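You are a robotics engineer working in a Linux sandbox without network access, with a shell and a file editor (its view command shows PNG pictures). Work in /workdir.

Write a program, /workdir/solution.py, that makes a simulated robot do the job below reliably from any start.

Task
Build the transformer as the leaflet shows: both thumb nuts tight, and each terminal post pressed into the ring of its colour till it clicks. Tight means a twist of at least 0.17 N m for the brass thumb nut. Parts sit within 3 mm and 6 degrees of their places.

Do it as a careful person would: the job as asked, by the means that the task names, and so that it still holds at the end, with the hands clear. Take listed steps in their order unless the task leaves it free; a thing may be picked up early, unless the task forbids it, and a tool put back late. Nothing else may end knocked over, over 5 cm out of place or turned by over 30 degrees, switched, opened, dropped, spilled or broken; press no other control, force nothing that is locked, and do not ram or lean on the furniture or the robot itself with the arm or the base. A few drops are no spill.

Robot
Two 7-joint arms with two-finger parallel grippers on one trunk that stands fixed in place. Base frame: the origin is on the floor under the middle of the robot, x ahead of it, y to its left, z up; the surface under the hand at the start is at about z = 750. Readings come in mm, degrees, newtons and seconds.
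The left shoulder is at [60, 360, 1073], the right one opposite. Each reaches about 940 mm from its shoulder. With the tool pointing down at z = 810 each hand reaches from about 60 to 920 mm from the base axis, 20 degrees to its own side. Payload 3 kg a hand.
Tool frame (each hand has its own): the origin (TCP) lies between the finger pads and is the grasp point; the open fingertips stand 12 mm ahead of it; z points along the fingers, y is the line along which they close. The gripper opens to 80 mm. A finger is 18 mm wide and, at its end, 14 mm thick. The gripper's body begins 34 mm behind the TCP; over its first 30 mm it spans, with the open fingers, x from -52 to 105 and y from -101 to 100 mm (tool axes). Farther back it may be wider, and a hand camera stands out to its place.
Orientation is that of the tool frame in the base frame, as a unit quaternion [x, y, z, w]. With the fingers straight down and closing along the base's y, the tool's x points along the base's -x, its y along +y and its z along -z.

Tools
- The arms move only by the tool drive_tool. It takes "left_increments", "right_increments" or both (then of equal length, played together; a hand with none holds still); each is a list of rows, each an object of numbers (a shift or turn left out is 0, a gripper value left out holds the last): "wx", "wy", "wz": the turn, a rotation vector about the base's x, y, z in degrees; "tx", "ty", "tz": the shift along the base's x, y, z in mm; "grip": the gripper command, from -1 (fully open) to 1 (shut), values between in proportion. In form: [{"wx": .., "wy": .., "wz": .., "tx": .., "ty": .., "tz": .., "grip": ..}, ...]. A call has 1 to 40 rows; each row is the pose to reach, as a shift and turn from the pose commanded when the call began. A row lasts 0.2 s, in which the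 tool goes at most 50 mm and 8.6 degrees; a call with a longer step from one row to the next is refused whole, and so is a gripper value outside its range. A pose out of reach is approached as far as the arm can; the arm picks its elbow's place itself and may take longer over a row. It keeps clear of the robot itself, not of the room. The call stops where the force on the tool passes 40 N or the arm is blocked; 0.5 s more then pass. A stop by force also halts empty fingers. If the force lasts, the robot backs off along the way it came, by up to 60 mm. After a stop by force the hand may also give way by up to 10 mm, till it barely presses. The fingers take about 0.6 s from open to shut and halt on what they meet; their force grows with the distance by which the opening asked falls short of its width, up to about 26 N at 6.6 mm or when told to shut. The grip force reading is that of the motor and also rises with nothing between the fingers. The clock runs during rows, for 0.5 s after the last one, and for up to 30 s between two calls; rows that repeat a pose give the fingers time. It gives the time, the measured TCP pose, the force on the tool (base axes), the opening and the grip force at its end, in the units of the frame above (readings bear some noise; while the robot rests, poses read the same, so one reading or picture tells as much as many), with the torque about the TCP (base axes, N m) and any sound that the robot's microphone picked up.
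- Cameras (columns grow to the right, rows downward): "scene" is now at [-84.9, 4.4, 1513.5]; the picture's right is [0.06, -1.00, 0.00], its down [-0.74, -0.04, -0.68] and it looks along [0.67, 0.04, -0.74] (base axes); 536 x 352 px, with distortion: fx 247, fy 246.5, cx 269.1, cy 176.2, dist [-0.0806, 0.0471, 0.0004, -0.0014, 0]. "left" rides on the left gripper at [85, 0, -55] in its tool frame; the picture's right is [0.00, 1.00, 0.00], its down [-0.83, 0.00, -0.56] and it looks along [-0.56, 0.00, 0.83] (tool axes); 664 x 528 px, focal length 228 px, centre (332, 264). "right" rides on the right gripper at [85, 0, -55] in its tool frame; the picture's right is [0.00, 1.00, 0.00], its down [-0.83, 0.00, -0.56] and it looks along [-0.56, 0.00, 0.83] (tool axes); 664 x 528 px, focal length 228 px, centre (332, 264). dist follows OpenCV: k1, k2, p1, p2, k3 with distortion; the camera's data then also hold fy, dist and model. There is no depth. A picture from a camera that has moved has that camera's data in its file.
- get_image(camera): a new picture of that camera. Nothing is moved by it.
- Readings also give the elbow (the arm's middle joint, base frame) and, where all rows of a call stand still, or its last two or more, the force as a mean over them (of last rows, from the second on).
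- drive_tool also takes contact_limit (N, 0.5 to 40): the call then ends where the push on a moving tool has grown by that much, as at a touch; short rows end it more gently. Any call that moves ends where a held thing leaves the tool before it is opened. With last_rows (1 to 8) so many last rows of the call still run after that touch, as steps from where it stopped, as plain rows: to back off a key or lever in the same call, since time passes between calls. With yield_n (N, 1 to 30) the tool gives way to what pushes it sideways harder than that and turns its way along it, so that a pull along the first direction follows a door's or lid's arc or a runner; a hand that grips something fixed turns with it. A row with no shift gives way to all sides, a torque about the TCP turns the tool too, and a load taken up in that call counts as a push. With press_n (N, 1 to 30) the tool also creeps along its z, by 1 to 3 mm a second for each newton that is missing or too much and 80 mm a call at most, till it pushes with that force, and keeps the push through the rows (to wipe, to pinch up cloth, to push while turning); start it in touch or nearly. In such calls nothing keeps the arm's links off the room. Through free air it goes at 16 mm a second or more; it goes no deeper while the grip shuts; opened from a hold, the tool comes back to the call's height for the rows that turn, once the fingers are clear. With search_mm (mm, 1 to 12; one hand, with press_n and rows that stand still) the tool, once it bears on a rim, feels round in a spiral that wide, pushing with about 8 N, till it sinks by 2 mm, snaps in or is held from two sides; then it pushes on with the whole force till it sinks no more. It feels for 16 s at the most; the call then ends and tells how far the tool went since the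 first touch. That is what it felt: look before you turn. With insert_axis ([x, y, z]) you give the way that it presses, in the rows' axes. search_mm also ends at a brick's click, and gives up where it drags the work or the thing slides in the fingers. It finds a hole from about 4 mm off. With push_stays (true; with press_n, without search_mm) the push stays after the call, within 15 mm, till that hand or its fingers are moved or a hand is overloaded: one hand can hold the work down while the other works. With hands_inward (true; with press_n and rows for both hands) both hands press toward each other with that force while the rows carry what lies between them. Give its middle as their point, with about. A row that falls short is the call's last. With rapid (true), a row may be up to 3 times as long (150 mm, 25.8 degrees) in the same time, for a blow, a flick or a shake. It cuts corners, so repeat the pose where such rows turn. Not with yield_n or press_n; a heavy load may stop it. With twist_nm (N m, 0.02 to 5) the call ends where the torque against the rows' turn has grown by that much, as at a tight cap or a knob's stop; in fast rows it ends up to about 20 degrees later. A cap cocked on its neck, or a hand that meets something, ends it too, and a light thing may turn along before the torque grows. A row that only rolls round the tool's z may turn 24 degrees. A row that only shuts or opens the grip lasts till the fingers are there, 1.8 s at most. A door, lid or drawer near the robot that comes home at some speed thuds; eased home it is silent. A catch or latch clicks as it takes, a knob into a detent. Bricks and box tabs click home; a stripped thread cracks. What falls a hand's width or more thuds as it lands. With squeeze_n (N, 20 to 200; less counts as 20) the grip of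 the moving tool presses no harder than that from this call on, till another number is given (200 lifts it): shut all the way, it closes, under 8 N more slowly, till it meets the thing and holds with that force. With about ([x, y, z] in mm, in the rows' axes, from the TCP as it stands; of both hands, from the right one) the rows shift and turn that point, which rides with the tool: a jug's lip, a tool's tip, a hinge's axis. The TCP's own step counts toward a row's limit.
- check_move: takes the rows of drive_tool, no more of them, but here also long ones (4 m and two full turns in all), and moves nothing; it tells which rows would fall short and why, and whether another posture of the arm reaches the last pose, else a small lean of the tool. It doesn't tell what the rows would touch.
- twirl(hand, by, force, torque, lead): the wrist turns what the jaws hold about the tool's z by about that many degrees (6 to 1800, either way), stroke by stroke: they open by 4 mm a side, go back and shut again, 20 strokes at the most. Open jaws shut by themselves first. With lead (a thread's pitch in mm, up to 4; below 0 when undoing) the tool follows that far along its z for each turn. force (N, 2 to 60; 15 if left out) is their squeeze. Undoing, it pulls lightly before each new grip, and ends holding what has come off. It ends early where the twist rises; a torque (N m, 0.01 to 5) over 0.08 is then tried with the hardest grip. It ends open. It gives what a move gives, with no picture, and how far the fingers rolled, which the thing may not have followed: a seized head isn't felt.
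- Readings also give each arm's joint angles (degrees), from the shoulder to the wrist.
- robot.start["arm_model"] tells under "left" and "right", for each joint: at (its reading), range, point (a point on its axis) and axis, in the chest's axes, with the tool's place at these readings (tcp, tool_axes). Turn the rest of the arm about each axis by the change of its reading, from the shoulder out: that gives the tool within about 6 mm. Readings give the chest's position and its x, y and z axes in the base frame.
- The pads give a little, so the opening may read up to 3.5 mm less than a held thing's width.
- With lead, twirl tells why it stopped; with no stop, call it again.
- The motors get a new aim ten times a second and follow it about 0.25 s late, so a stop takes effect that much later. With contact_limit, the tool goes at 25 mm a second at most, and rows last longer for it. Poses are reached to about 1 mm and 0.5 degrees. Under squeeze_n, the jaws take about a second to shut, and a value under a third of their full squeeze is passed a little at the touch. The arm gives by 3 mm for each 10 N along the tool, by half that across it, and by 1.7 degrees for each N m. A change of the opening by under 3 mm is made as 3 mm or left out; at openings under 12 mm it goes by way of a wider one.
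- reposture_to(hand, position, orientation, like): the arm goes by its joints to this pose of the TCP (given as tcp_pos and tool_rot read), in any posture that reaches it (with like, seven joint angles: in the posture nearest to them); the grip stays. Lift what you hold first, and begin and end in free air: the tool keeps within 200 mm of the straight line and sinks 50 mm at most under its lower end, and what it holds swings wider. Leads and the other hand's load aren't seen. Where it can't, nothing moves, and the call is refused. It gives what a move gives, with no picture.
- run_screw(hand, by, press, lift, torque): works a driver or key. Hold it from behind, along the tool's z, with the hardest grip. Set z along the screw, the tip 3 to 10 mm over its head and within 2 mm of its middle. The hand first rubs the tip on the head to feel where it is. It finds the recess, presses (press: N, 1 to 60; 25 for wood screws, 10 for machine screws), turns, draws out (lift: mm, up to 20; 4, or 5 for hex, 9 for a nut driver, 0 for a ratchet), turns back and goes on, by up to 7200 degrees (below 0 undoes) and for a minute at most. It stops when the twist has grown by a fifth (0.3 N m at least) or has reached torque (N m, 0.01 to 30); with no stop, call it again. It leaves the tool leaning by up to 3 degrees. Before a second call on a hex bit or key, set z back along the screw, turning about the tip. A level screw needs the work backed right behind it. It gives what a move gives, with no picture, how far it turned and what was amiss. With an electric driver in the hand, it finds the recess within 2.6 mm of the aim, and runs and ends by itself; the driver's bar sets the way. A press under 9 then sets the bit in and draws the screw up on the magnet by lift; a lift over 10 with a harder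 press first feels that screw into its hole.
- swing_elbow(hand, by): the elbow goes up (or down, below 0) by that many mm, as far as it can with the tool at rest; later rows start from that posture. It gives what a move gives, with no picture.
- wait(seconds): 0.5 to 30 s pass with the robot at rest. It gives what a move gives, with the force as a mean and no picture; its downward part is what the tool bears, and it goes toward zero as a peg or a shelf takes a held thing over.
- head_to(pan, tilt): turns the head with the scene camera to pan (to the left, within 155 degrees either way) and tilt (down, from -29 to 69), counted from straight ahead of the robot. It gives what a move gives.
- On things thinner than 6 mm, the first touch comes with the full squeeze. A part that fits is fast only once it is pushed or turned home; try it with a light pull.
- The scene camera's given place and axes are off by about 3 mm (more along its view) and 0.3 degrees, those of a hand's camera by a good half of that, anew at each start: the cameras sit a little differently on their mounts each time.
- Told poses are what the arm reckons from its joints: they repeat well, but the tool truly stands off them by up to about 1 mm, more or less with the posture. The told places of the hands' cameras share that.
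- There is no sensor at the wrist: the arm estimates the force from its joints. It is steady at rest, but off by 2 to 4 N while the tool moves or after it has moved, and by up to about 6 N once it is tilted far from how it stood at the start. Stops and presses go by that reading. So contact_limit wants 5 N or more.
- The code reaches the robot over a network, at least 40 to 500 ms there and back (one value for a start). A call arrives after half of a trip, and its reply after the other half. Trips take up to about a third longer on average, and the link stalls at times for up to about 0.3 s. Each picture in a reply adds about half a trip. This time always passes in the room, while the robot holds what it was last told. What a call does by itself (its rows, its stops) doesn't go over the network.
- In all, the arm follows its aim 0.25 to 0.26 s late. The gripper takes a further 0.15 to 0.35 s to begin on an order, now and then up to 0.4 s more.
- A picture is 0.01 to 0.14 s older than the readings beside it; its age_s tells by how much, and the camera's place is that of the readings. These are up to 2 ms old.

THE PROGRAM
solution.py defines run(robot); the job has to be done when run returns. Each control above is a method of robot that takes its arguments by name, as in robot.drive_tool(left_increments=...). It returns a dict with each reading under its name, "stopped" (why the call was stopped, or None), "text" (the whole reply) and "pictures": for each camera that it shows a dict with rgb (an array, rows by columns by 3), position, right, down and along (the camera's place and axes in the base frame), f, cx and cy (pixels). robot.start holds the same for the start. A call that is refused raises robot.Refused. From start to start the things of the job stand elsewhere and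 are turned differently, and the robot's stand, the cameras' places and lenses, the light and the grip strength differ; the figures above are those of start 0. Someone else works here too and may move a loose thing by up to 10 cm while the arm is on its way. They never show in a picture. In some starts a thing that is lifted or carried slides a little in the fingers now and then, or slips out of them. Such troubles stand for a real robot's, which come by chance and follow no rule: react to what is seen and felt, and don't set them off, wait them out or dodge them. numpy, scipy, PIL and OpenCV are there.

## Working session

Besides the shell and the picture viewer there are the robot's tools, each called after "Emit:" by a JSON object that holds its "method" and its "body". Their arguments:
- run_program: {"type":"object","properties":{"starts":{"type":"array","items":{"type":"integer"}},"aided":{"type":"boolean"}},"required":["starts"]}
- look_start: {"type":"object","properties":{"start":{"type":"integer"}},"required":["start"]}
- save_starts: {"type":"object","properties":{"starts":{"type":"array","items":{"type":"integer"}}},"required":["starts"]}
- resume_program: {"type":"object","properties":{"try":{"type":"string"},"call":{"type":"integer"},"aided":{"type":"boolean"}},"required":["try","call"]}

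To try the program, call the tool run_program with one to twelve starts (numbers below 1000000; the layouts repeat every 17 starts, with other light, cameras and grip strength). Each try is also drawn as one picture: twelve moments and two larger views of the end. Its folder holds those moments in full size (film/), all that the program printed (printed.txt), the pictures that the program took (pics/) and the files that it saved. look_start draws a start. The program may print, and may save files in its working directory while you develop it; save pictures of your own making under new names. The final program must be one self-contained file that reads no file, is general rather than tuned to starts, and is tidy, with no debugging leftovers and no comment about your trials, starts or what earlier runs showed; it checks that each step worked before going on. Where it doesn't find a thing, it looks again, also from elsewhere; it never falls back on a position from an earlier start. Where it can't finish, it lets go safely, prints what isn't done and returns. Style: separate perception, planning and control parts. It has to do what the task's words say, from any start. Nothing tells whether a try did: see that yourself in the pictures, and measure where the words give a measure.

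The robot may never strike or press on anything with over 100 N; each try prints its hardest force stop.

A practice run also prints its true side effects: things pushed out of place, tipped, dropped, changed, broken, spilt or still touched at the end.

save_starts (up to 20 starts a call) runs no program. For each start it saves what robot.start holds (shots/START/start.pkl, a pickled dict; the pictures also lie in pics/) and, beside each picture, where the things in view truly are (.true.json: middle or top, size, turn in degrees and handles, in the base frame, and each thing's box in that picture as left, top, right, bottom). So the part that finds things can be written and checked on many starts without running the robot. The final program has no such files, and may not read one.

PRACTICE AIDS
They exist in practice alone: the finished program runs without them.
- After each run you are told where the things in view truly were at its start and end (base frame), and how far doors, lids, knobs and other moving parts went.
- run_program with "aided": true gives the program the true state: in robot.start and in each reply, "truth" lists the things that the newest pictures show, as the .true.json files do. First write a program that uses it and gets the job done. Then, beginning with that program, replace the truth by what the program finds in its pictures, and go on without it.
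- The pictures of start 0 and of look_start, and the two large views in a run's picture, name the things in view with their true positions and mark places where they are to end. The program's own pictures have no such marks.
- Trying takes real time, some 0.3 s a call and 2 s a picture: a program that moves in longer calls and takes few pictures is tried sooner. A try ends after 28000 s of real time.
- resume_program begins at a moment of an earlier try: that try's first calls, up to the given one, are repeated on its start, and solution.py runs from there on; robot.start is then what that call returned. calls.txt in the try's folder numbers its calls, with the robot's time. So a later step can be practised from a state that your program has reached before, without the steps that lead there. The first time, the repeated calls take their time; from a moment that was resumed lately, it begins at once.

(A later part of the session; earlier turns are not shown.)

```bash
cd /workdir && cat src/m_arm.py && cat src/fz_world.py
```

```text
# ----------------------------------------------------------------------------
# Control: one arm
# ----------------------------------------------------------------------------

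ROW_KEYS = ("tx", "ty", "tz", "wx", "wy", "wz")
USUAL_JOINTS = [0.0, 10.0, 0.0, 120.0, 0.0, 60.0, -45.0]
TOUCH = 14.0


class Trouble(Exception):
    """A step did not work; the message says what was seen or felt."""


class Lost(Trouble):
    """A thing is not where it was."""

    def __init__(self, thing):
        super().__init__(f"the {thing.kind.name} is not where it was")
        self.thing = thing


class NoWay(Trouble):
    """An arm cannot get to a pose."""

    def __init__(self, name, target):
        super().__init__(f"the {name} arm has no clear way")
        self.target = target


def between(start, end, share):
    swing = to_rotvec(end[:3, :3] @ start[:3, :3].T)
    return pose(start[:3, 3] + share * (end[:3, 3] - start[:3, 3]), from_rotvec(share * swing) @ start[:3, :3])


def subdivide(start, waypoints, step, swing):
    poses = []
    for end in waypoints:
        length, angle = distance(start, end)
        count = max(1, int(np.ceil(max(length / step, angle / swing) - 1e-6)))
        poses += [between(start, end, (k + 1) / count) for k in range(count)]
        start = end
    return poses


class Arm:
    """Moves one arm to poses of the base frame and keeps its newest readings."""

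    def __init__(self, robot, name):
        self.robot, self.name = robot, name
        self.side = 1 if name == "left" else -1
        self.mount, self.wood, self.clicked = CAMERA_MOUNT, None, False
        self._read(robot.start)
        self.aim = self.tool

    def _read(self, reply):
        def reading(key):
            return reply[f"{self.name}_{key}"]
        self.reply = reply
        self.tool = pose(reading("tcp_pos"), Rotation.from_quat(reading("tool_rot")).as_matrix())
        self.elbow, self.joints = np.array(reading("elbow"), float), np.array(reading("joint angles"), float)
        self.opening = float(reading("opening"))
        self.clicked |= bool(re.search("heard:.*(snap|click)", reply.get("text", "")))

    def _rows(self, poses, opening=None):
        rows, swing = [], np.zeros(3)
        for target in poses:
            short_way = to_rotvec(target[:3, :3] @ self.aim[:3, :3].T)
            swing = min(short_way, short_way * (1 - 360 / max(norm(short_way), 1e-9)), key=lambda way: norm(way - swing))
            rows.append(dict(zip(ROW_KEYS, map(float, np.r_[target[:3, 3] - self.aim[:3, 3], swing]))))
            if opening is not None:
                rows[-1]["grip"] = float(np.clip(1 - 2 * opening / FULL_OPENING, -1, 1))
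        return {f"{self.name}_increments": rows}

    def drive(self, poses, opening=None, **options):
        """One call with these poses as its rows. Returns why it was stopped, or None."""
        self._read(self.robot.drive_tool(**self._rows(poses, opening), **options))
        stopped = self.reply["stopped"]
        if stopped and "row's line" in stopped:
            self.aim = min(subdivide(self.aim, poses, 0.1, 0.5), key=lambda p: sum(distance(p, self.tool)))
        else:
            self.aim = self.tool if stopped or "press_n" in options else poses[-1]
        return stopped

    def move(self, *waypoints, opening=None, step=40.0, swing=8.0, **options):
        """Go through the waypoints in straight lines. Returns why it was stopped, or None."""
        poses = subdivide(self.aim, waypoints, step, swing)
        while poses:
            count = sum(1 for _ in itertools.takewhile(lambda p: distance(p, self.aim)[1] < 170, poses[:40]))
            stopped = self.drive(poses[:count], opening, **options)
            if stopped:
                return stopped
            poses = poses[count:]
        return None

    def go_through(self, *waypoints, **options):
        """As move, where nothing is expected in the way."""
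        stopped = self.move(*waypoints, **options)
        if stopped:
            raise Trouble(f"the {self.name} arm was stopped: {stopped}")
        length, angle = distance(self.tool, self.aim)
        if length > 10 or angle > 4:
            raise Trouble(f"the {self.name} arm fell short by {length:.0f} mm and {angle:.0f} degrees")

    def reaches(self, poses):
        """Whether the arm could go through these poses from where it stands."""
        poses = poses[::-1][::len(poses) // 40 + 1][::-1]
        return "short" not in self.robot.check_move(**self._rows(poses))["text"]

    def feel_to(self, target, step=5.0):
        """Go slowly toward a pose. Returns False if it met something twice on the way."""
        return any(not self.move(target, step=step, contact_limit=TOUCH) for _ in range(2))

    def settle(self, target, tolerance):
        """Come down on a pose and make up for what the sticking joints leave undone.
        Returns the offset of the aim that holds the tool there."""
        offset = error = np.zeros(3)
        for attempt in range(4):
            offset = offset - 0.7 * error
            if attempt:
                self.go_through(shifted(raised(target, 6), offset))
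            arrived = self.feel_to(shifted(target, offset))
            error = self.tool[:3, 3] - target[:3, 3]
            if not arrived or norm(error) > 3:
                raise Trouble(f"the {self.name} hand met something {norm(error):.0f} mm short of its aim")
            if norm(error * (1, 1, 0.35)) < tolerance:
                break
        return offset

    def press(self, force, rows=2, **options):
        """Creep straight down till the tool bears with this force."""
        self.drive([self.aim] * rows, press_n=force, insert_axis=[0, 0, -1], **options)

    def take_bearings(self):
        """In free air the tool stands where it is commanded; a push leaves the aim off from that."""
        if distance(self.aim, self.tool)[0] > 1.5:
            self.aim = pose(self.tool[:3, 3], self.aim[:3, :3])

    def twirl(self, degrees, **options):
        """Returns how far the fingers rolled, and why they stopped early or else None."""
        self._read(self.robot.twirl(hand=self.name, by=float(degrees), **options))
        self.aim = self.tool
        return float(re.search(r"fingers rolled: (-?[\d.]+)", self.reply["text"]).group(1)), self.reply["stopped"]

    def keep_elbow_up(self):
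        if Posture(self.side, self.tool).swivel(self.elbow) > 35:
            self._read(self.robot.swing_elbow(hand=self.name, by=200))
            self.aim = self.tool

    @property
    def wound(self):
        """Whether the shoulder has wound round, as it may while the upper arm passes the vertical."""
        return abs(self.joints[0]) > 100

    def reposture(self, target):
        """Go by the joints to a pose, in the usual posture. Returns whether the arm could."""
        try:
            self._read(self.robot.reposture_to(hand=self.name, position=target[:3, 3].tolist(), like=USUAL_JOINTS,
                                               orientation=Rotation.from_matrix(target[:3, :3]).as_quat().tolist()))
        except self.robot.Refused:
            return False
        self.aim = self.tool
        return True

    def set_opening(self, opening):
        self.drive([self.aim], opening)

    def look(self):
        picture = self.robot.get_image(camera=self.name)["pictures"][self.name]
        return View(picture, self.opening, self.mount, self.wood)

    def calibrate(self):
        view = self.look()
        self.mount, self.wood = calibrate_camera(view)[0], view.wood
class World:
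    """What is known of the bench and of the things on it."""

    def __init__(self):
        self.things = [Thing(kind) for kind in KIT]
        self.core, self.board = self.of_kind(CORE)[0], self.of_kind(BOARD)[0]
        self.fixtures, self.mishaps = [], []
        self.bench = self.first_map = None

    def of_kind(self, kind):
        return [thing for thing in self.things if thing.kind is kind]

    def missing(self):
        return [thing for thing in self.things if thing.frame is None]

    def known(self, but=None):
        return [thing for thing in self.things if thing.frame is not None and thing is not but]

    def built(self, but=None):
        return [thing for thing in self.known(but) if thing is self.core or thing.seat is not None]

    def loose(self):
        return [thing for thing in self.things if thing.frame is not None and thing.seat is None and thing is not self.core]

    def obstacles(self, ignored=()):
        points = surfaces([thing for thing in self.known() + self.fixtures if thing not in ignored])
        points = np.vstack([points, self.bench.points]) if self.bench else points
        return points[points[:, 2] > TABLE + 1]

    def wariness(self, side, tool):
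        """A cost for poses like those at which this arm has run into trouble."""
        return sum(25 * np.exp(-norm(np.divide(distance(tool, other), (60, 25))) ** 2)
                   for arm, other in self.mishaps if arm == side)

    def support(self, seat):
        return (self.board if seat.on_board else self.core).frame

    def move_core(self, frame):
        """Stand the core at a frame, its x to the robot's right, and take along what sits on it."""
        self.core.frame = flat(*frame[:2, 3], TABLE, wrap(heading(frame[:, 0]) + 90, 180) - 90)
        for thing in self.built(but=self.core):
            thing.frame = self.core.frame @ thing.seat

    def slide(self, thing, base):
        """Note where a thing was slid to; one that is built in has taken the core along."""
        thing.frame = base @ thing.rest.pose
        if thing.seat is not None:
            self.move_core(thing.frame @ inverse(thing.seat))

    def build_in(self, thing, seat, yaw):
        thing.frame = self.support(seat) @ flat(seat.x, 0, seat.height, yaw)
        thing.seat, seat.part = inverse(self.core.frame) @ thing.frame, thing

    def trust(self, seen):
        """The quality of a sighting, less where other things stand or one like it has proved false."""
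        spots = [spot for thing in self.of_kind(seen.kind) for spot in thing.false_spots]
        doubt = 0.1 * sum(norm((spot - seen.middle)[:2]) < 20 for spot in spots)
        return seen.quality - doubt - (self.first_map.share_among_others(seen) if self.first_map else 0)

    def find(self, missing, known, views, area, step, least):
        """Give the missing things the best places that the views offer, large things first. Till
        the bench is mapped nothing has been handled, and so each is taken to lie in its usual way."""
        for low, high, coarseness in ((140, np.inf, 2), (60, 140, 1.6), (25, 60, 1.3), (0, 25, 1)):
            wanted = [thing for thing in missing if low <= thing.kind.shape.radius < high]
            if not wanted:
                continue
            sight, sightings = Sight(views, known), []
            for kind in dict.fromkeys(thing.kind for thing in wanted):
                count = 4 + sum(thing.kind is kind for thing in wanted)
                ways = list(itertools.product(kind.rests, kind.levels))[:None if self.first_map else 1]
                found = [seen for way in ways for seen in sight.search(kind, *way, area, step * coarseness, count)]
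                best = sorted(found, key=self.trust)[-2:]
                if self.first_map and kind.large and best and self.trust(best[-1]) < 0.8:
                    found += [sight.lean(seen) for seen in best]
                sightings += found
            for seen in sorted(sightings, key=self.trust, reverse=True):
                thing = next((thing for thing in wanted if thing.kind is seen.kind and thing.frame is None), None)
                rivals = [other for other in known if other.kind is seen.kind or not seen.tilted]
                if thing and self.trust(seen) > least and not any(overlap(seen, other) for other in rivals):
                    thing.frame, thing.rest, thing.quality = seen.frame, seen.rest, seen.quality
                    known = known + [thing]

    def survey(self, views):
        """Find all that is missing, and map the rest of the bench."""
        self.find(self.missing(), self.known(), views, SURVEY_AREA, 2.0, 0.45)
        if not self.first_map:
            self.first_map = BenchMap(views, [thing for thing in self.known() if thing.quality > 0.6])
            for thing in self.loose():
                if self.trust(thing) < 0.4:
                    thing.frame = None
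        if self.board in self.loose() and self.board.base[2, 3] > TABLE + 1 and not self.fixtures:
            self.fixtures.append(Thing(BLOCK, raised(self.board.base, -BLOCK_HEIGHT), BLOCK.rests[0]))
        if self.core.frame is not None:
            self.move_core(self.core.frame)
        self.bench = BenchMap(views, self.known())

    def review(self, views, point):
        """Check the loose things round a point, and look there for those that are missing."""
        racks = [thing for thing in self.loose() if thing.kind is RACK]
        for thing in self.loose():
            if thing not in racks and norm((thing.middle - point)[:2]) < 100 + thing.kind.shape.radius:
                sight = Sight(views, self.known(thing))
                if sight.showing(thing):
                    seen = sight.check(thing)
                    if seen.quality > 0.45:
                        thing.frame = seen.frame
                    else:
                        thing.lose(thing.middle)
        self.find(self.missing(), self.known(), views, area_round(point, 250), 2.0, 0.55)
        for fixture in self.fixtures + racks:
            self.follow(fixture, views[-1], 120)

    def find_perched(self, thing, views):
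        """Look round the place where a thing was lost, for it to lie on other things."""
        kind, point = thing.kind, thing.lost_at
        sight = Sight(views, [other for other in self.known() if other.kind.colours[0] in kind.colours])
        tops = {2 * round(apply(other.frame, prism.corners)[:, 2].max() / 2) for other in self.known() + self.fixtures
                for prism in other.kind.shape.prisms[:2] if norm((other.middle - point)[:2]) < 220}
        sightings = [seen for level in tops | {TABLE + 3} for rest in kind.rests
                     for seen in sight.search(kind, rest, level, area_round(point, 170), 2.0 + kind.shape.radius / 50, 1)]
        if kind.large:
            sightings += [sight.lean(seen) for seen in sorted(sightings, key=self.trust)[-3:]]
        seen = max(sightings, key=self.trust, default=None)
        if seen and self.trust(seen) > (0.5 if kind.large else 0.35):
            thing.frame, thing.rest, thing.quality = seen.frame, seen.rest, seen.quality

    def follow(self, thing, view, reach):
        """Find a loose thing again within reach of its last place. Returns whether it is there."""
        seen, known = Thing(thing.kind), self.known(thing)
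        self.find([seen], known, [view], area_round(thing.middle, reach), 1.5, 0.55)
        sight = Sight([view], [] if thing.perched else known)
        seen = max(sight.check(thing), seen, key=lambda seen: seen.quality + 0.05 * (seen.rest is thing.rest))
        if self.trust(seen) <= (0.55 if not thing.perched else 0.45 if thing.kind.large else 0.3):
            return False
        if thing.kind is NUT and seen.rest.level:
            faces = [sight.check(Thing(NUT, seen.base @ rest.pose, rest)) for rest in NUT.rests[:2]]
            seen = faces[int(shows_collar(*faces, view))]
        turned = heading((inverse(thing.base) @ seen.base)[:, 0])
        alike = inverse(seen.rest.pose) @ flat(0, 0, 0, wrap(turned, seen.rest.period) - turned) @ seen.rest.pose
        thing.frame, thing.rest, thing.quality, thing.lost_at = seen.frame @ alike, seen.rest, seen.quality, None
        if thing.kind is BOARD:
            self._read_face(view)
        return True

    def _read_face(self, view):
        """The board's outline is alike at both ends and on both faces; its rings tell them apart."""
        shares = ring_shares(self.board.frame, view)
        self.board.face_down = np.sum(shares.max(axis=0) > 0.5) < 3
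        if np.trace(shares[::-1]) > np.trace(shares) + 1:
            self.board.frame = self.board.frame @ flat(0, 0, 0, 180)

    def follow_core(self, view, hiding=()):
        """Fit the core anew with what sits on its rods, or by the board alone once that is on.
        Returns whether it is still about where it was."""
        edges, steady = NO_EDGES, [thing for thing in self.built() if thing.kind in (CORE, YOKE, SLEEVE)]
        for thing in steady if self.board.seat is None else [self.board]:
            others = [(other.kind.shape, other.frame) for other in self.built(but=thing)] + list(hiding)
            edges += thing.kind.shape.visible(thing.frame, view, others).moved(inverse(self.core.frame) @ thing.frame)
        frame, self.core.quality = fit_level(edges, self.core.frame, view)
        if self.core.quality > 0.45:
            self.move_core(frame)
        return self.core.quality > 0.45

    def find_core(self, view):
        """Find the core again, with all that sits on it. Returns whether the view shows it."""
        thing, last = self.core if self.board.seat is None else self.board, self.core.frame
        sightings = Sight([view]).search(thing.kind, thing.rest, thing.frame[2, 3], area_round(thing.middle, 250), 3.0, 4)
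        fits = []
        for frame in [last] + [seen.frame for seen in sightings]:
            self.move_core(frame)
            if self.follow_core(view) and self.follow_core(view):
                fits.append((self.core.quality, self.core.frame))
        self.move_core(max(fits, key=lambda fit: fit[0], default=(0, last))[1])
        return bool(fits)

    def height_seen(self, seat, view):
        """How far above its seat the view shows a part that was put on; None if it is not there."""
        self.follow_core(view)
        others = [(other.kind.shape, other.frame) for other in self.built(but=seat.part)]
        fits = [refine(seat.kind.shape, raised(seat.part.frame, height), [view], (0.3, 0.3, 2, 0.2, 0.2, 1), others)
                for height in np.arange(0, seat.entry - seat.height + 2, 3)]
        frame, seat.part.quality = max(fits, key=lambda fit: fit[1] + 0.1 * (fit is fits[0]))
        return frame[2, 3] - seat.part.frame[2, 3] if seat.part.quality > 0.55 else None

    def ring_colours(self, view):
        """The colour of each ring on the board, from its left end on."""
        shares = ring_shares(self.board.frame, view)
        rings, colours = linear_sum_assignment(shares, maximize=True)
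        return [POST_COLOURS[index] for index in colours] if np.sort(shares[rings, colours])[1] > 0.5 else None


def fit_held(kind, hold, view, sink, swing):
    """The best fit near `hold` of a thing in the jaws, which may have sunk (mm) and
    swung (degrees) by about so much, and the quality (0 to 1) of that sighting."""
    pivot = flat(*view.tool[:3, 3], heading(view.tool[:, 1]) - 90)
    frame, support = refine(kind.shape, view.tool @ hold, [view], (0.3, 0.3, sink, 0.2, swing, 0.3), pivot=pivot)
    return inverse(view.tool) @ frame, float(np.sqrt(max(likeness(kind, frame, view, view.free)[0], 0.3) * support))


def swung_hold(kind, hold, view, sink, swings):
    fits = (fit_held(kind, pose(rotation=turn("y", swing)) @ hold, view, sink, 4) for swing in swings)
    return max(fits, key=lambda fit: fit[1])


def hold_seen(kind, hold, view):
    """How a thing lies in the jaws, where it may have slid from `hold`, and the quality of that sighting."""
    best = fit_held(kind, hold, view, 2, 0.02)
    for sunk in (3, 6, 9):
        lower = fit_held(kind, shifted(hold, -sunk * view.tool[2, :3]), view, 2, 0.02)
        best = lower if lower[1] > best[1] + 0.04 else best
    swung = swung_hold(kind, best[0], view, 2, (0, -6, 6, -12, 12))
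    return swung if swung[1] > best[1] + 0.08 else best
```

```bash
cd /workdir && cat src/d_kit.py && sed -n 1,175p src/h_plan.py
```

```text
# ----------------------------------------------------------------------------
# The kit. A part's origin lies in the middle of the face that it sits on, its
# x runs along its length and its z points up when it is in its place.
# ----------------------------------------------------------------------------

LIMB_X, LIMB_HALF, LIMB_SHOULDER, LIMB_TOP = 35.0, 10.8, 92.2, 95.0
ROD_X, ROD_TOP, THREAD_END = 76.0, 141.0, 123.0
BOARD_THICKNESS, BLOCK_HEIGHT = 8.0, 12.0
POST_HEIGHT, PIN_LENGTH, POST_RADIUS = 20.0, 10.0, 7.3
SOCKET_X = (-44.0, -22.0, 0.0, 22.0, 44.0)
POST_COLOURS = ("black", "red", "yellow", "green", "blue")
AS_BUILT, ON_SIDE, ON_END, OVERTURNED = np.eye(3), turn("x", 90), turn("y", 90), turn("x", 180)


class Rest:
    """A way in which a shape lies on a level; it looks the same after a turn by `period`."""

    def __init__(self, shape, rotation, period):
        shift = -rotation @ shape.middle
        shift[2] = -(shape.corners @ rotation.T)[:, 2].min()
        self.pose, self.period = pose(shift, rotation), period
        self.upright, self.level = rotation is AS_BUILT, abs(rotation[2, 2]) > 0.5
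        self.top = apply(self.pose, shape.prisms[0].corners)[:, 2].max()


class Kind:
    """A kind of thing: its shape, its colours, and the ways in which and levels on which it may lie,
    the usual ones first. The accent, (colours, corners), is a patch that tells its two ends apart."""

    def __init__(self, name, shape, colours, rests, accent=None, levels=(TABLE,)):
        self.name, self.shape, self.colours, self.accent, self.levels = name, shape, colours, accent, levels
        self.rests = [Rest(shape, *rest) for rest in rests]
        self.height, self.large = shape.corners[:, 2].max(), shape.radius > 30


def holes(xs, z, radius, count=16):
    return sum((circle(x, 0, z, radius, count) for x in xs), NO_EDGES)


def ring_kind(name, height, colours):
    shape = Shape([Prism(box_section(25, 25, 9), 0, height, spacing=2)],
                  rectangle(11.35, 11.35, height, corner=1) + rectangle(11.35, 11.35, 0, corner=1))
    return Kind(name, shape, colours, [(AS_BUILT, 90), (ON_SIDE, 180)])


def post_kind(colour):
    shape = Shape([Prism(round_section(POST_RADIUS, count=24), 0, POST_HEIGHT, spacing=1.2, bevel=0.25),
                   Prism(round_section(2.8, count=12), -PIN_LENGTH, 0, rims=("bottom",), spacing=1.0, bevel=0.25)])
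    colours = {"black": ("black", "steel", "dark"), "yellow": ("yellow", "brass")}.get(colour, (colour,))
    return Kind(colour + " post", shape, colours, [(ON_END, 360), (OVERTURNED, 1)], (("brass", "yellow"), shape.prisms[1].corners))


CORE = Kind("core", Shape(
    [Prism(box_section(94.4, 44.5, 4.5), 0, 6.4, sides=False, spacing=3),
     Prism(box_section(68, 20), 6, 28, rims=(), sides=False)]
    + [Prism(box_section(LIMB_HALF, LIMB_HALF, 0, x), 30, LIMB_SHOULDER, rims=("top",), spacing=2) for x in (-LIMB_X, LIMB_X)]
    + [Prism(round_section(2.8, x, 24), 30, ROD_TOP - 2, rims=(), spacing=3) for x in (-ROD_X, ROD_X)],
    rectangle(9.2, 9.2, LIMB_TOP, x=-LIMB_X, spacing=1) + rectangle(9.2, 9.2, LIMB_TOP, x=LIMB_X, spacing=1)
    + holes((-ROD_X, ROD_X), ROD_TOP, 1.8, 24) + holes((-ROD_X, ROD_X), THREAD_END, 2.9, 24)),
    ("slate", "steel", "black"), [(AS_BUILT, 180)])
SPACER = ring_kind("spacer", 10, ("moss",))
COPPER_COIL = ring_kind("copper coil", 24, ("copper", "sheen"))
TAPED_COIL = ring_kind("taped coil", 20, ("yellow", "brass"))
YOKE = Kind("yoke", Shape([Prism(box_section(86, 11), 0, 16, rims=("top",), spacing=3, bevel=0.1)], holes((-ROD_X, ROD_X), 16, 3.3)),
            ("steel", "slate", "black", "white"), [(AS_BUILT, 180)])
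SLEEVE = Kind("sleeve", Shape([Prism(round_section(9.85), 0, 14, bevel=0.2)]),
              ("white", "steel"), [(AS_BUILT, 1), (ON_SIDE, 180)])
BOARD = Kind("board", Shape([Prism(box_section(89, 24, 4), 0, BOARD_THICKNESS, rims=("top",), sides=False, spacing=3, bevel=0.3)],
                            holes((-ROD_X, ROD_X) + SOCKET_X, BOARD_THICKNESS, 3.2) + holes(SOCKET_X, BOARD_THICKNESS, 10.4, 24)),
             ("brown",) + POST_COLOURS, [(AS_BUILT, 360)],
             (("white", "steel"), box_corners((-30, 52), (-20, -13), [BOARD_THICKNESS])), (TABLE + BLOCK_HEIGHT, TABLE))
NUT = Kind("nut", Shape([Prism(round_section(12.3), 4.3, 14, bevel=0.3),
                         Prism(round_section(7.7), 0, 4.3, rims=("bottom",), sides=False, bevel=0.3)],
                        circle(0, 0, 14, 3.3) + circle(0, 0, 0, 3.3)),
           ("brass", "yellow"), [(AS_BUILT, 1), (OVERTURNED, 1), (ON_SIDE, 360)])
POSTS = {colour: post_kind(colour) for colour in POST_COLOURS}
RACK = Kind("rack", Shape([Prism(box_section(100, 18, 3), 0, 14, rims=("top",), sides=False, spacing=3)],
                          holes((-80, -40, 0, 40, 80), 14, 3.5)), ("pale",), [(AS_BUILT, 180)])
BLOCK = Kind("block", Shape([Prism(box_section(60, 12), 0, BLOCK_HEIGHT)]), ("pale",), [(AS_BUILT, 180)])
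KIT = [CORE, BOARD, YOKE, RACK] + [TAPED_COIL, COPPER_COIL] * 2 + [SPACER] * 4 + [SLEEVE, NUT] * 2 + list(POSTS.values())


class Thing:
    """One thing on the bench. Its frame is None while its place is not known; once it is built in,
    its seat is its pose in the core's axes. A board that lies face down has the frame of an upright one."""

    def __init__(self, kind, frame=None, rest=None, quality=0.0):
        self.kind, self.frame, self.rest, self.quality = kind, frame, rest, quality
        self.seat = self.lost_at = None
        self.face_down, self.false_spots = False, []

    @property
    def middle(self):
        return apply(self.frame, self.kind.shape.middle)

    @property
    def base(self):
        """The level pose under its middle, at the height of its lowest point."""
        return flat(*self.middle[:2], apply(self.frame, self.kind.shape.corners)[:, 2].min(),
                    heading(self.frame[:3, :3] @ self.rest.pose[0, :3]))

    @property
    def tilted(self):
        return angle_between(self.frame[:3, :3] @ self.rest.pose[2, :3], UP) > 0.5

    @property
    def perched(self):
        """Whether it has come to lie or to lean on some other thing."""
        return self.tilted or all(abs(self.base[2, 3] - level) > 1 for level in self.kind.levels)

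    def at(self, base):
        return Thing(self.kind, base @ self.rest.pose, self.rest)

    def lose(self, point):
        """If it was not seen from close by since it was last lost, this place was a false lead."""
        if self.lost_at is None:
            self.lost_at = point
        else:
            self.false_spots.append(point)
        self.frame = self.seat = None


# ----------------------------------------------------------------------------
# Planning: the leaflet's steps, and how to get each part to its seat
# ----------------------------------------------------------------------------

PAD_HEIGHTS = {COPPER_COIL: 21.0, TAPED_COIL: 15.0, YOKE: 10.5, SLEEVE: 11.5, NUT: 11.5}
POST_LEAN, POST_DEPTH = 50.0, 5.0
BALANCED, TOUCH_GAP, SLIDE_LENGTHS = 20.0, 4.0, range(0, 241, 15)


class Grip:
    """A way to take a thing as it lies. The hand's yaw is counted from the thing's own, and
    along is how far off its middle it is taken. A skew or roll of the hand is one that the
    thing follows as the jaws shut. Gap is the room on either side of it in the open jaws. Tool
    and laying are the tool's poses over the thing's base, to take it and to set it down."""

    def __init__(self, kind, rest, yaw, lean=0.0, skew=0.0, roll=0.0, along=0.0, gap=7.0):
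        corners = apply(rest.pose, kind.shape.corners)
        jaws = direction(yaw + 90)
        across = corners @ jaws
        self.yaw, self.lean, self.skew, self.roll, self.along, self.gap = yaw, lean, skew, roll, along, gap
        self.width = float(np.ptp(across))
        square, rotation = hand_down(yaw, lean), hand_down(yaw + skew, lean, roll)
        between_pads = np.clip(corners, (-25, -25, 0), (25, 25, rest.top))
        self.opening = min(2 * gap + np.ptp(between_pads @ rotation[:, 1]), FULL_OPENING)
        lowest = 1.5 + abs(rotation[2]) @ (9, (self.opening / 2 + 14), FINGERTIP - PAD_MIDDLE)
        height = max(lowest, PAD_HEIGHTS.get(kind, 0) * rest.upright)
        pads = jaws * (across.max() + across.min()) / 2 + along * direction(yaw % 180) + height * UP
        self.tool = pose(pads - PAD_MIDDLE * rotation[:, 2], rotation)
        self.laying = pose(pads - PAD_MIDDLE * square[:, 2], square)
        self.hold = inverse(self.laying) @ rest.pose
        self.bite = rest.top - height + abs(rotation[2]) @ (9, -self.width / 2, FINGERTIP - PAD_MIDDLE)
        self.cost = (abs(lean) * (0.5 if lean > 0 else 0.25) + 0.6 * abs(skew) + 2 * abs(roll) + 0.7 * (7 - gap) ** 2
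                     + (0.5 if kind.large else 4) * min(abs(along), BALANCED))

    def on(self, thing):
        return thing.base @ self.tool

    def slides(self, base, bearing):
        """The ways to slide a long thing at a bearing from its length, as lists of (tool, base)."""
        for swing in (0, -15, 15, -35, 35):
            spots = [base @ flat(*(self.along, 0, 0) + np.sign(self.along) * length * direction(bearing), swing * min(length / 75, 1))
                     for length in SLIDE_LENGTHS]
            yield 0.2 * abs(swing), [(spot @ flat(-self.along, 0, 0, 0) @ self.tool,
                                      spot @ flat(0, 0, 0, self.skew) @ flat(-self.along, 0, 0, 0)) for spot in spots]


class Touch:
    """A way to slide a long thing where there is no room for the jaws: the shut fingertips bear
    on its top and draw it along, and its far end trails behind them."""

    def __init__(self, rest, yaw, lean, along):
        rotation = hand_down(yaw, lean)
        self.along, self.opening, self.cost = along, 0.0, 45 + 0.25 * abs(lean) - 0.3 * abs(along)
        tip = (9 * np.sign(lean) * (abs(lean) > 10), 0, FINGERTIP)
        self.tool = pose((along, 0, rest.top + TOUCH_GAP) - rotation @ tip, rotation)

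    def on(self, thing):
        base = thing.base
        top = near(surfaces([thing]), apply(base, (self.along, 0, 0)), 18)[:, 2].max()
        return raised(base @ self.tool, top - base[2, 3] - thing.rest.top)

    def slides(self, base, bearing):
        way, trail = np.sign(self.along) * direction(bearing), []
        if abs(bearing) < 90 and way @ self.tool[:3, 2] < 0.06:
            for length in SLIDE_LENGTHS:
                lag = 2 * np.degrees(np.arctan(np.tan(np.radians(bearing / 2)) * np.exp(-length / (abs(self.along) + 80))))
                trail.append((base @ shifted(self.tool, length * way),
                              base @ flat(*(self.along, 0, 0) + length * way, bearing - lag) @ flat(-self.along, 0, 0, 0)))
            yield 0, trail


@functools.lru_cache(None)
def fitting_grips(kind, rest):
    """The grips from which a thing can go straight to its seat."""
    if kind in POSTS.values():
        return [] if rest.level else [Grip(kind, rest, 180, -POST_LEAN)]
    if not rest.upright:
        return []
    yaws = range(0, 360, {1: 15, 90: 90}.get(rest.period, 180))
    return [Grip(kind, rest, yaw, along=along, gap=gap) for yaw in yaws for gap in (7, 4, 2)
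            for along in ((0, -10, 10) if kind in (YOKE, BOARD) else (0,))]


@functools.lru_cache(None)
def moving_grips(kind, rest):
    """All grips by which a thing can be lifted or dragged."""
    if kind in (YOKE, BOARD):
        yaws, skews, alongs = (0, 180), (0, -10, 10), (0, -BALANCED, BALANCED, -60, 60, -78, 78)
    else:
        yaws, skews = (range(0, 360, 15), (0,)) if rest.period == 1 else (range(0, 360, 90), (0, -15, 15, -28, 28))
        alongs = (0, -4, 4)
    ways = itertools.product(yaws, (0, -15, 15, -22, -30, 28, -42, -50), skews, (0, -6, 6, -12, 12), alongs, (7, 3))
    grips = [grip for grip in (Grip(kind, rest, *way) for way in ways) if grip.bite > 4]
    if kind in POSTS.values() and not rest.level:
        for grip in grips:
            grip.cost += 40 * (grip.yaw % 180 != 0)
    return grips


@functools.lru_cache(None)
def touches(rest):
    return [Touch(rest, *way) for way in itertools.product(range(0, 360, 20), (0, -10, -20, 15, -32, -45), (-79, 79, -60, 60, -35, 35))]


def misturned(kind, frame):
    """By how many degrees a thing would have to be tipped before a fitting grip can take it."""
    tilt = angle_between(frame[:3, 2], UP)
    return abs(tilt - 90) if kind in POSTS.values() else tilt if kind is NUT else min(tilt, 180 - tilt)


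@functools.lru_cache(None)
def tipping_grips(kind, rest):
    """The grips that take a thing with the hand leant one way, to set it down with the hand
    leant the other way, so that it comes to lie on its next side."""
    grips = []
    for yaw, leans in itertools.product(range(0, 360, 15 if rest.period == 1 else 90), ((-50, 28), (28, -50))):
        grip = Grip(kind, rest, yaw, leans[0])
        tool = pose(rotation=hand_down(yaw, leans[1]))
        corners = apply(tool @ grip.hold, kind.shape.corners)
        if grip.bite > 4 and misturned(kind, tool @ grip.hold) < misturned(kind, rest.pose) - 60:
            lowest = min(corners[:, 2].min(), apply(tool, hand_solids(round(grip.opening))[3])[..., 2].min() - 2.5)
            grip.laying = shifted(tool, -np.r_[corners.mean(axis=0)[:2], lowest])
            grips.append(grip)
    return grips


class Seat:
    """Where a part belongs, in the axes of the core (for a post: of the board), and the
    height at which it meets the limb, rod or hole that guides it there."""

    def __init__(self, kind, x, height, entry):
        self.kind, self.x, self.height, self.entry = kind, x, height, entry
        self.on_limb, self.on_board = entry == LIMB_TOP, kind in POSTS.values()
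        self.part = self.side = None
        self.firm = self.snug = self.tight = False

    def __str__(self):
        if self.on_board or not self.x:
            return f"the {self.kind.name}"
        return f"the {'left' if self.x < 0 else 'right'} {self.kind.name} at {self.height:.0f} mm"

    @property
    def filled(self):
        return self.part is not None and self.part.seat is not None

    @property
    def lookout(self):
        """How far above its entry and aside the part is held, so that the camera sees past it."""
        return (65, 0) if self.on_board else (35, 55) if self.on_limb else (40, 105) if self.kind.large else (25, 0)

    def lowest(self, hold):
        """How far down the hand takes the part before it lets go."""
        if self.on_board:
            return self.entry - POST_DEPTH
        return max(self.height, LIMB_TOP + 3.5 - PALM - hold[2, 3]) if self.on_limb else self.height

    def tool(self, support, hold, yaw, height):
        return support @ flat(self.x, 0, height, yaw) @ inverse(hold)

    def yaws(self, hold):
        """The turns of the part at which the hand may put it on."""
        if self.on_limb:
            return [yaw for yaw in range(0, 360, 90) if self.tool(np.eye(4), hold, yaw, 0)[0, 0] * self.x > 0.9 * LIMB_X]
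        return {YOKE: (0, 180), BOARD: (0,)}.get(self.kind, range(0, 360, 15))

    def pressing(self, support, yaw, above):
        """The pose at which the fingertips are this far above the part when it is home."""
        return support @ pose((self.x, 0, self.height + self.kind.height + FINGERTIP + above), hand_down(yaw))


def leaflet_seats():
    """Steps 2 to 9 of the leaflet, in their order."""
    seats, height = [], 28.0
    for kind, xs, entry in ([(kind, (-LIMB_X, LIMB_X), LIMB_TOP) for kind in (SPACER, COPPER_COIL, SPACER, TAPED_COIL)]
                            + [(YOKE, (0,), ROD_TOP), (SLEEVE, (-ROD_X, ROD_X), ROD_TOP),
```

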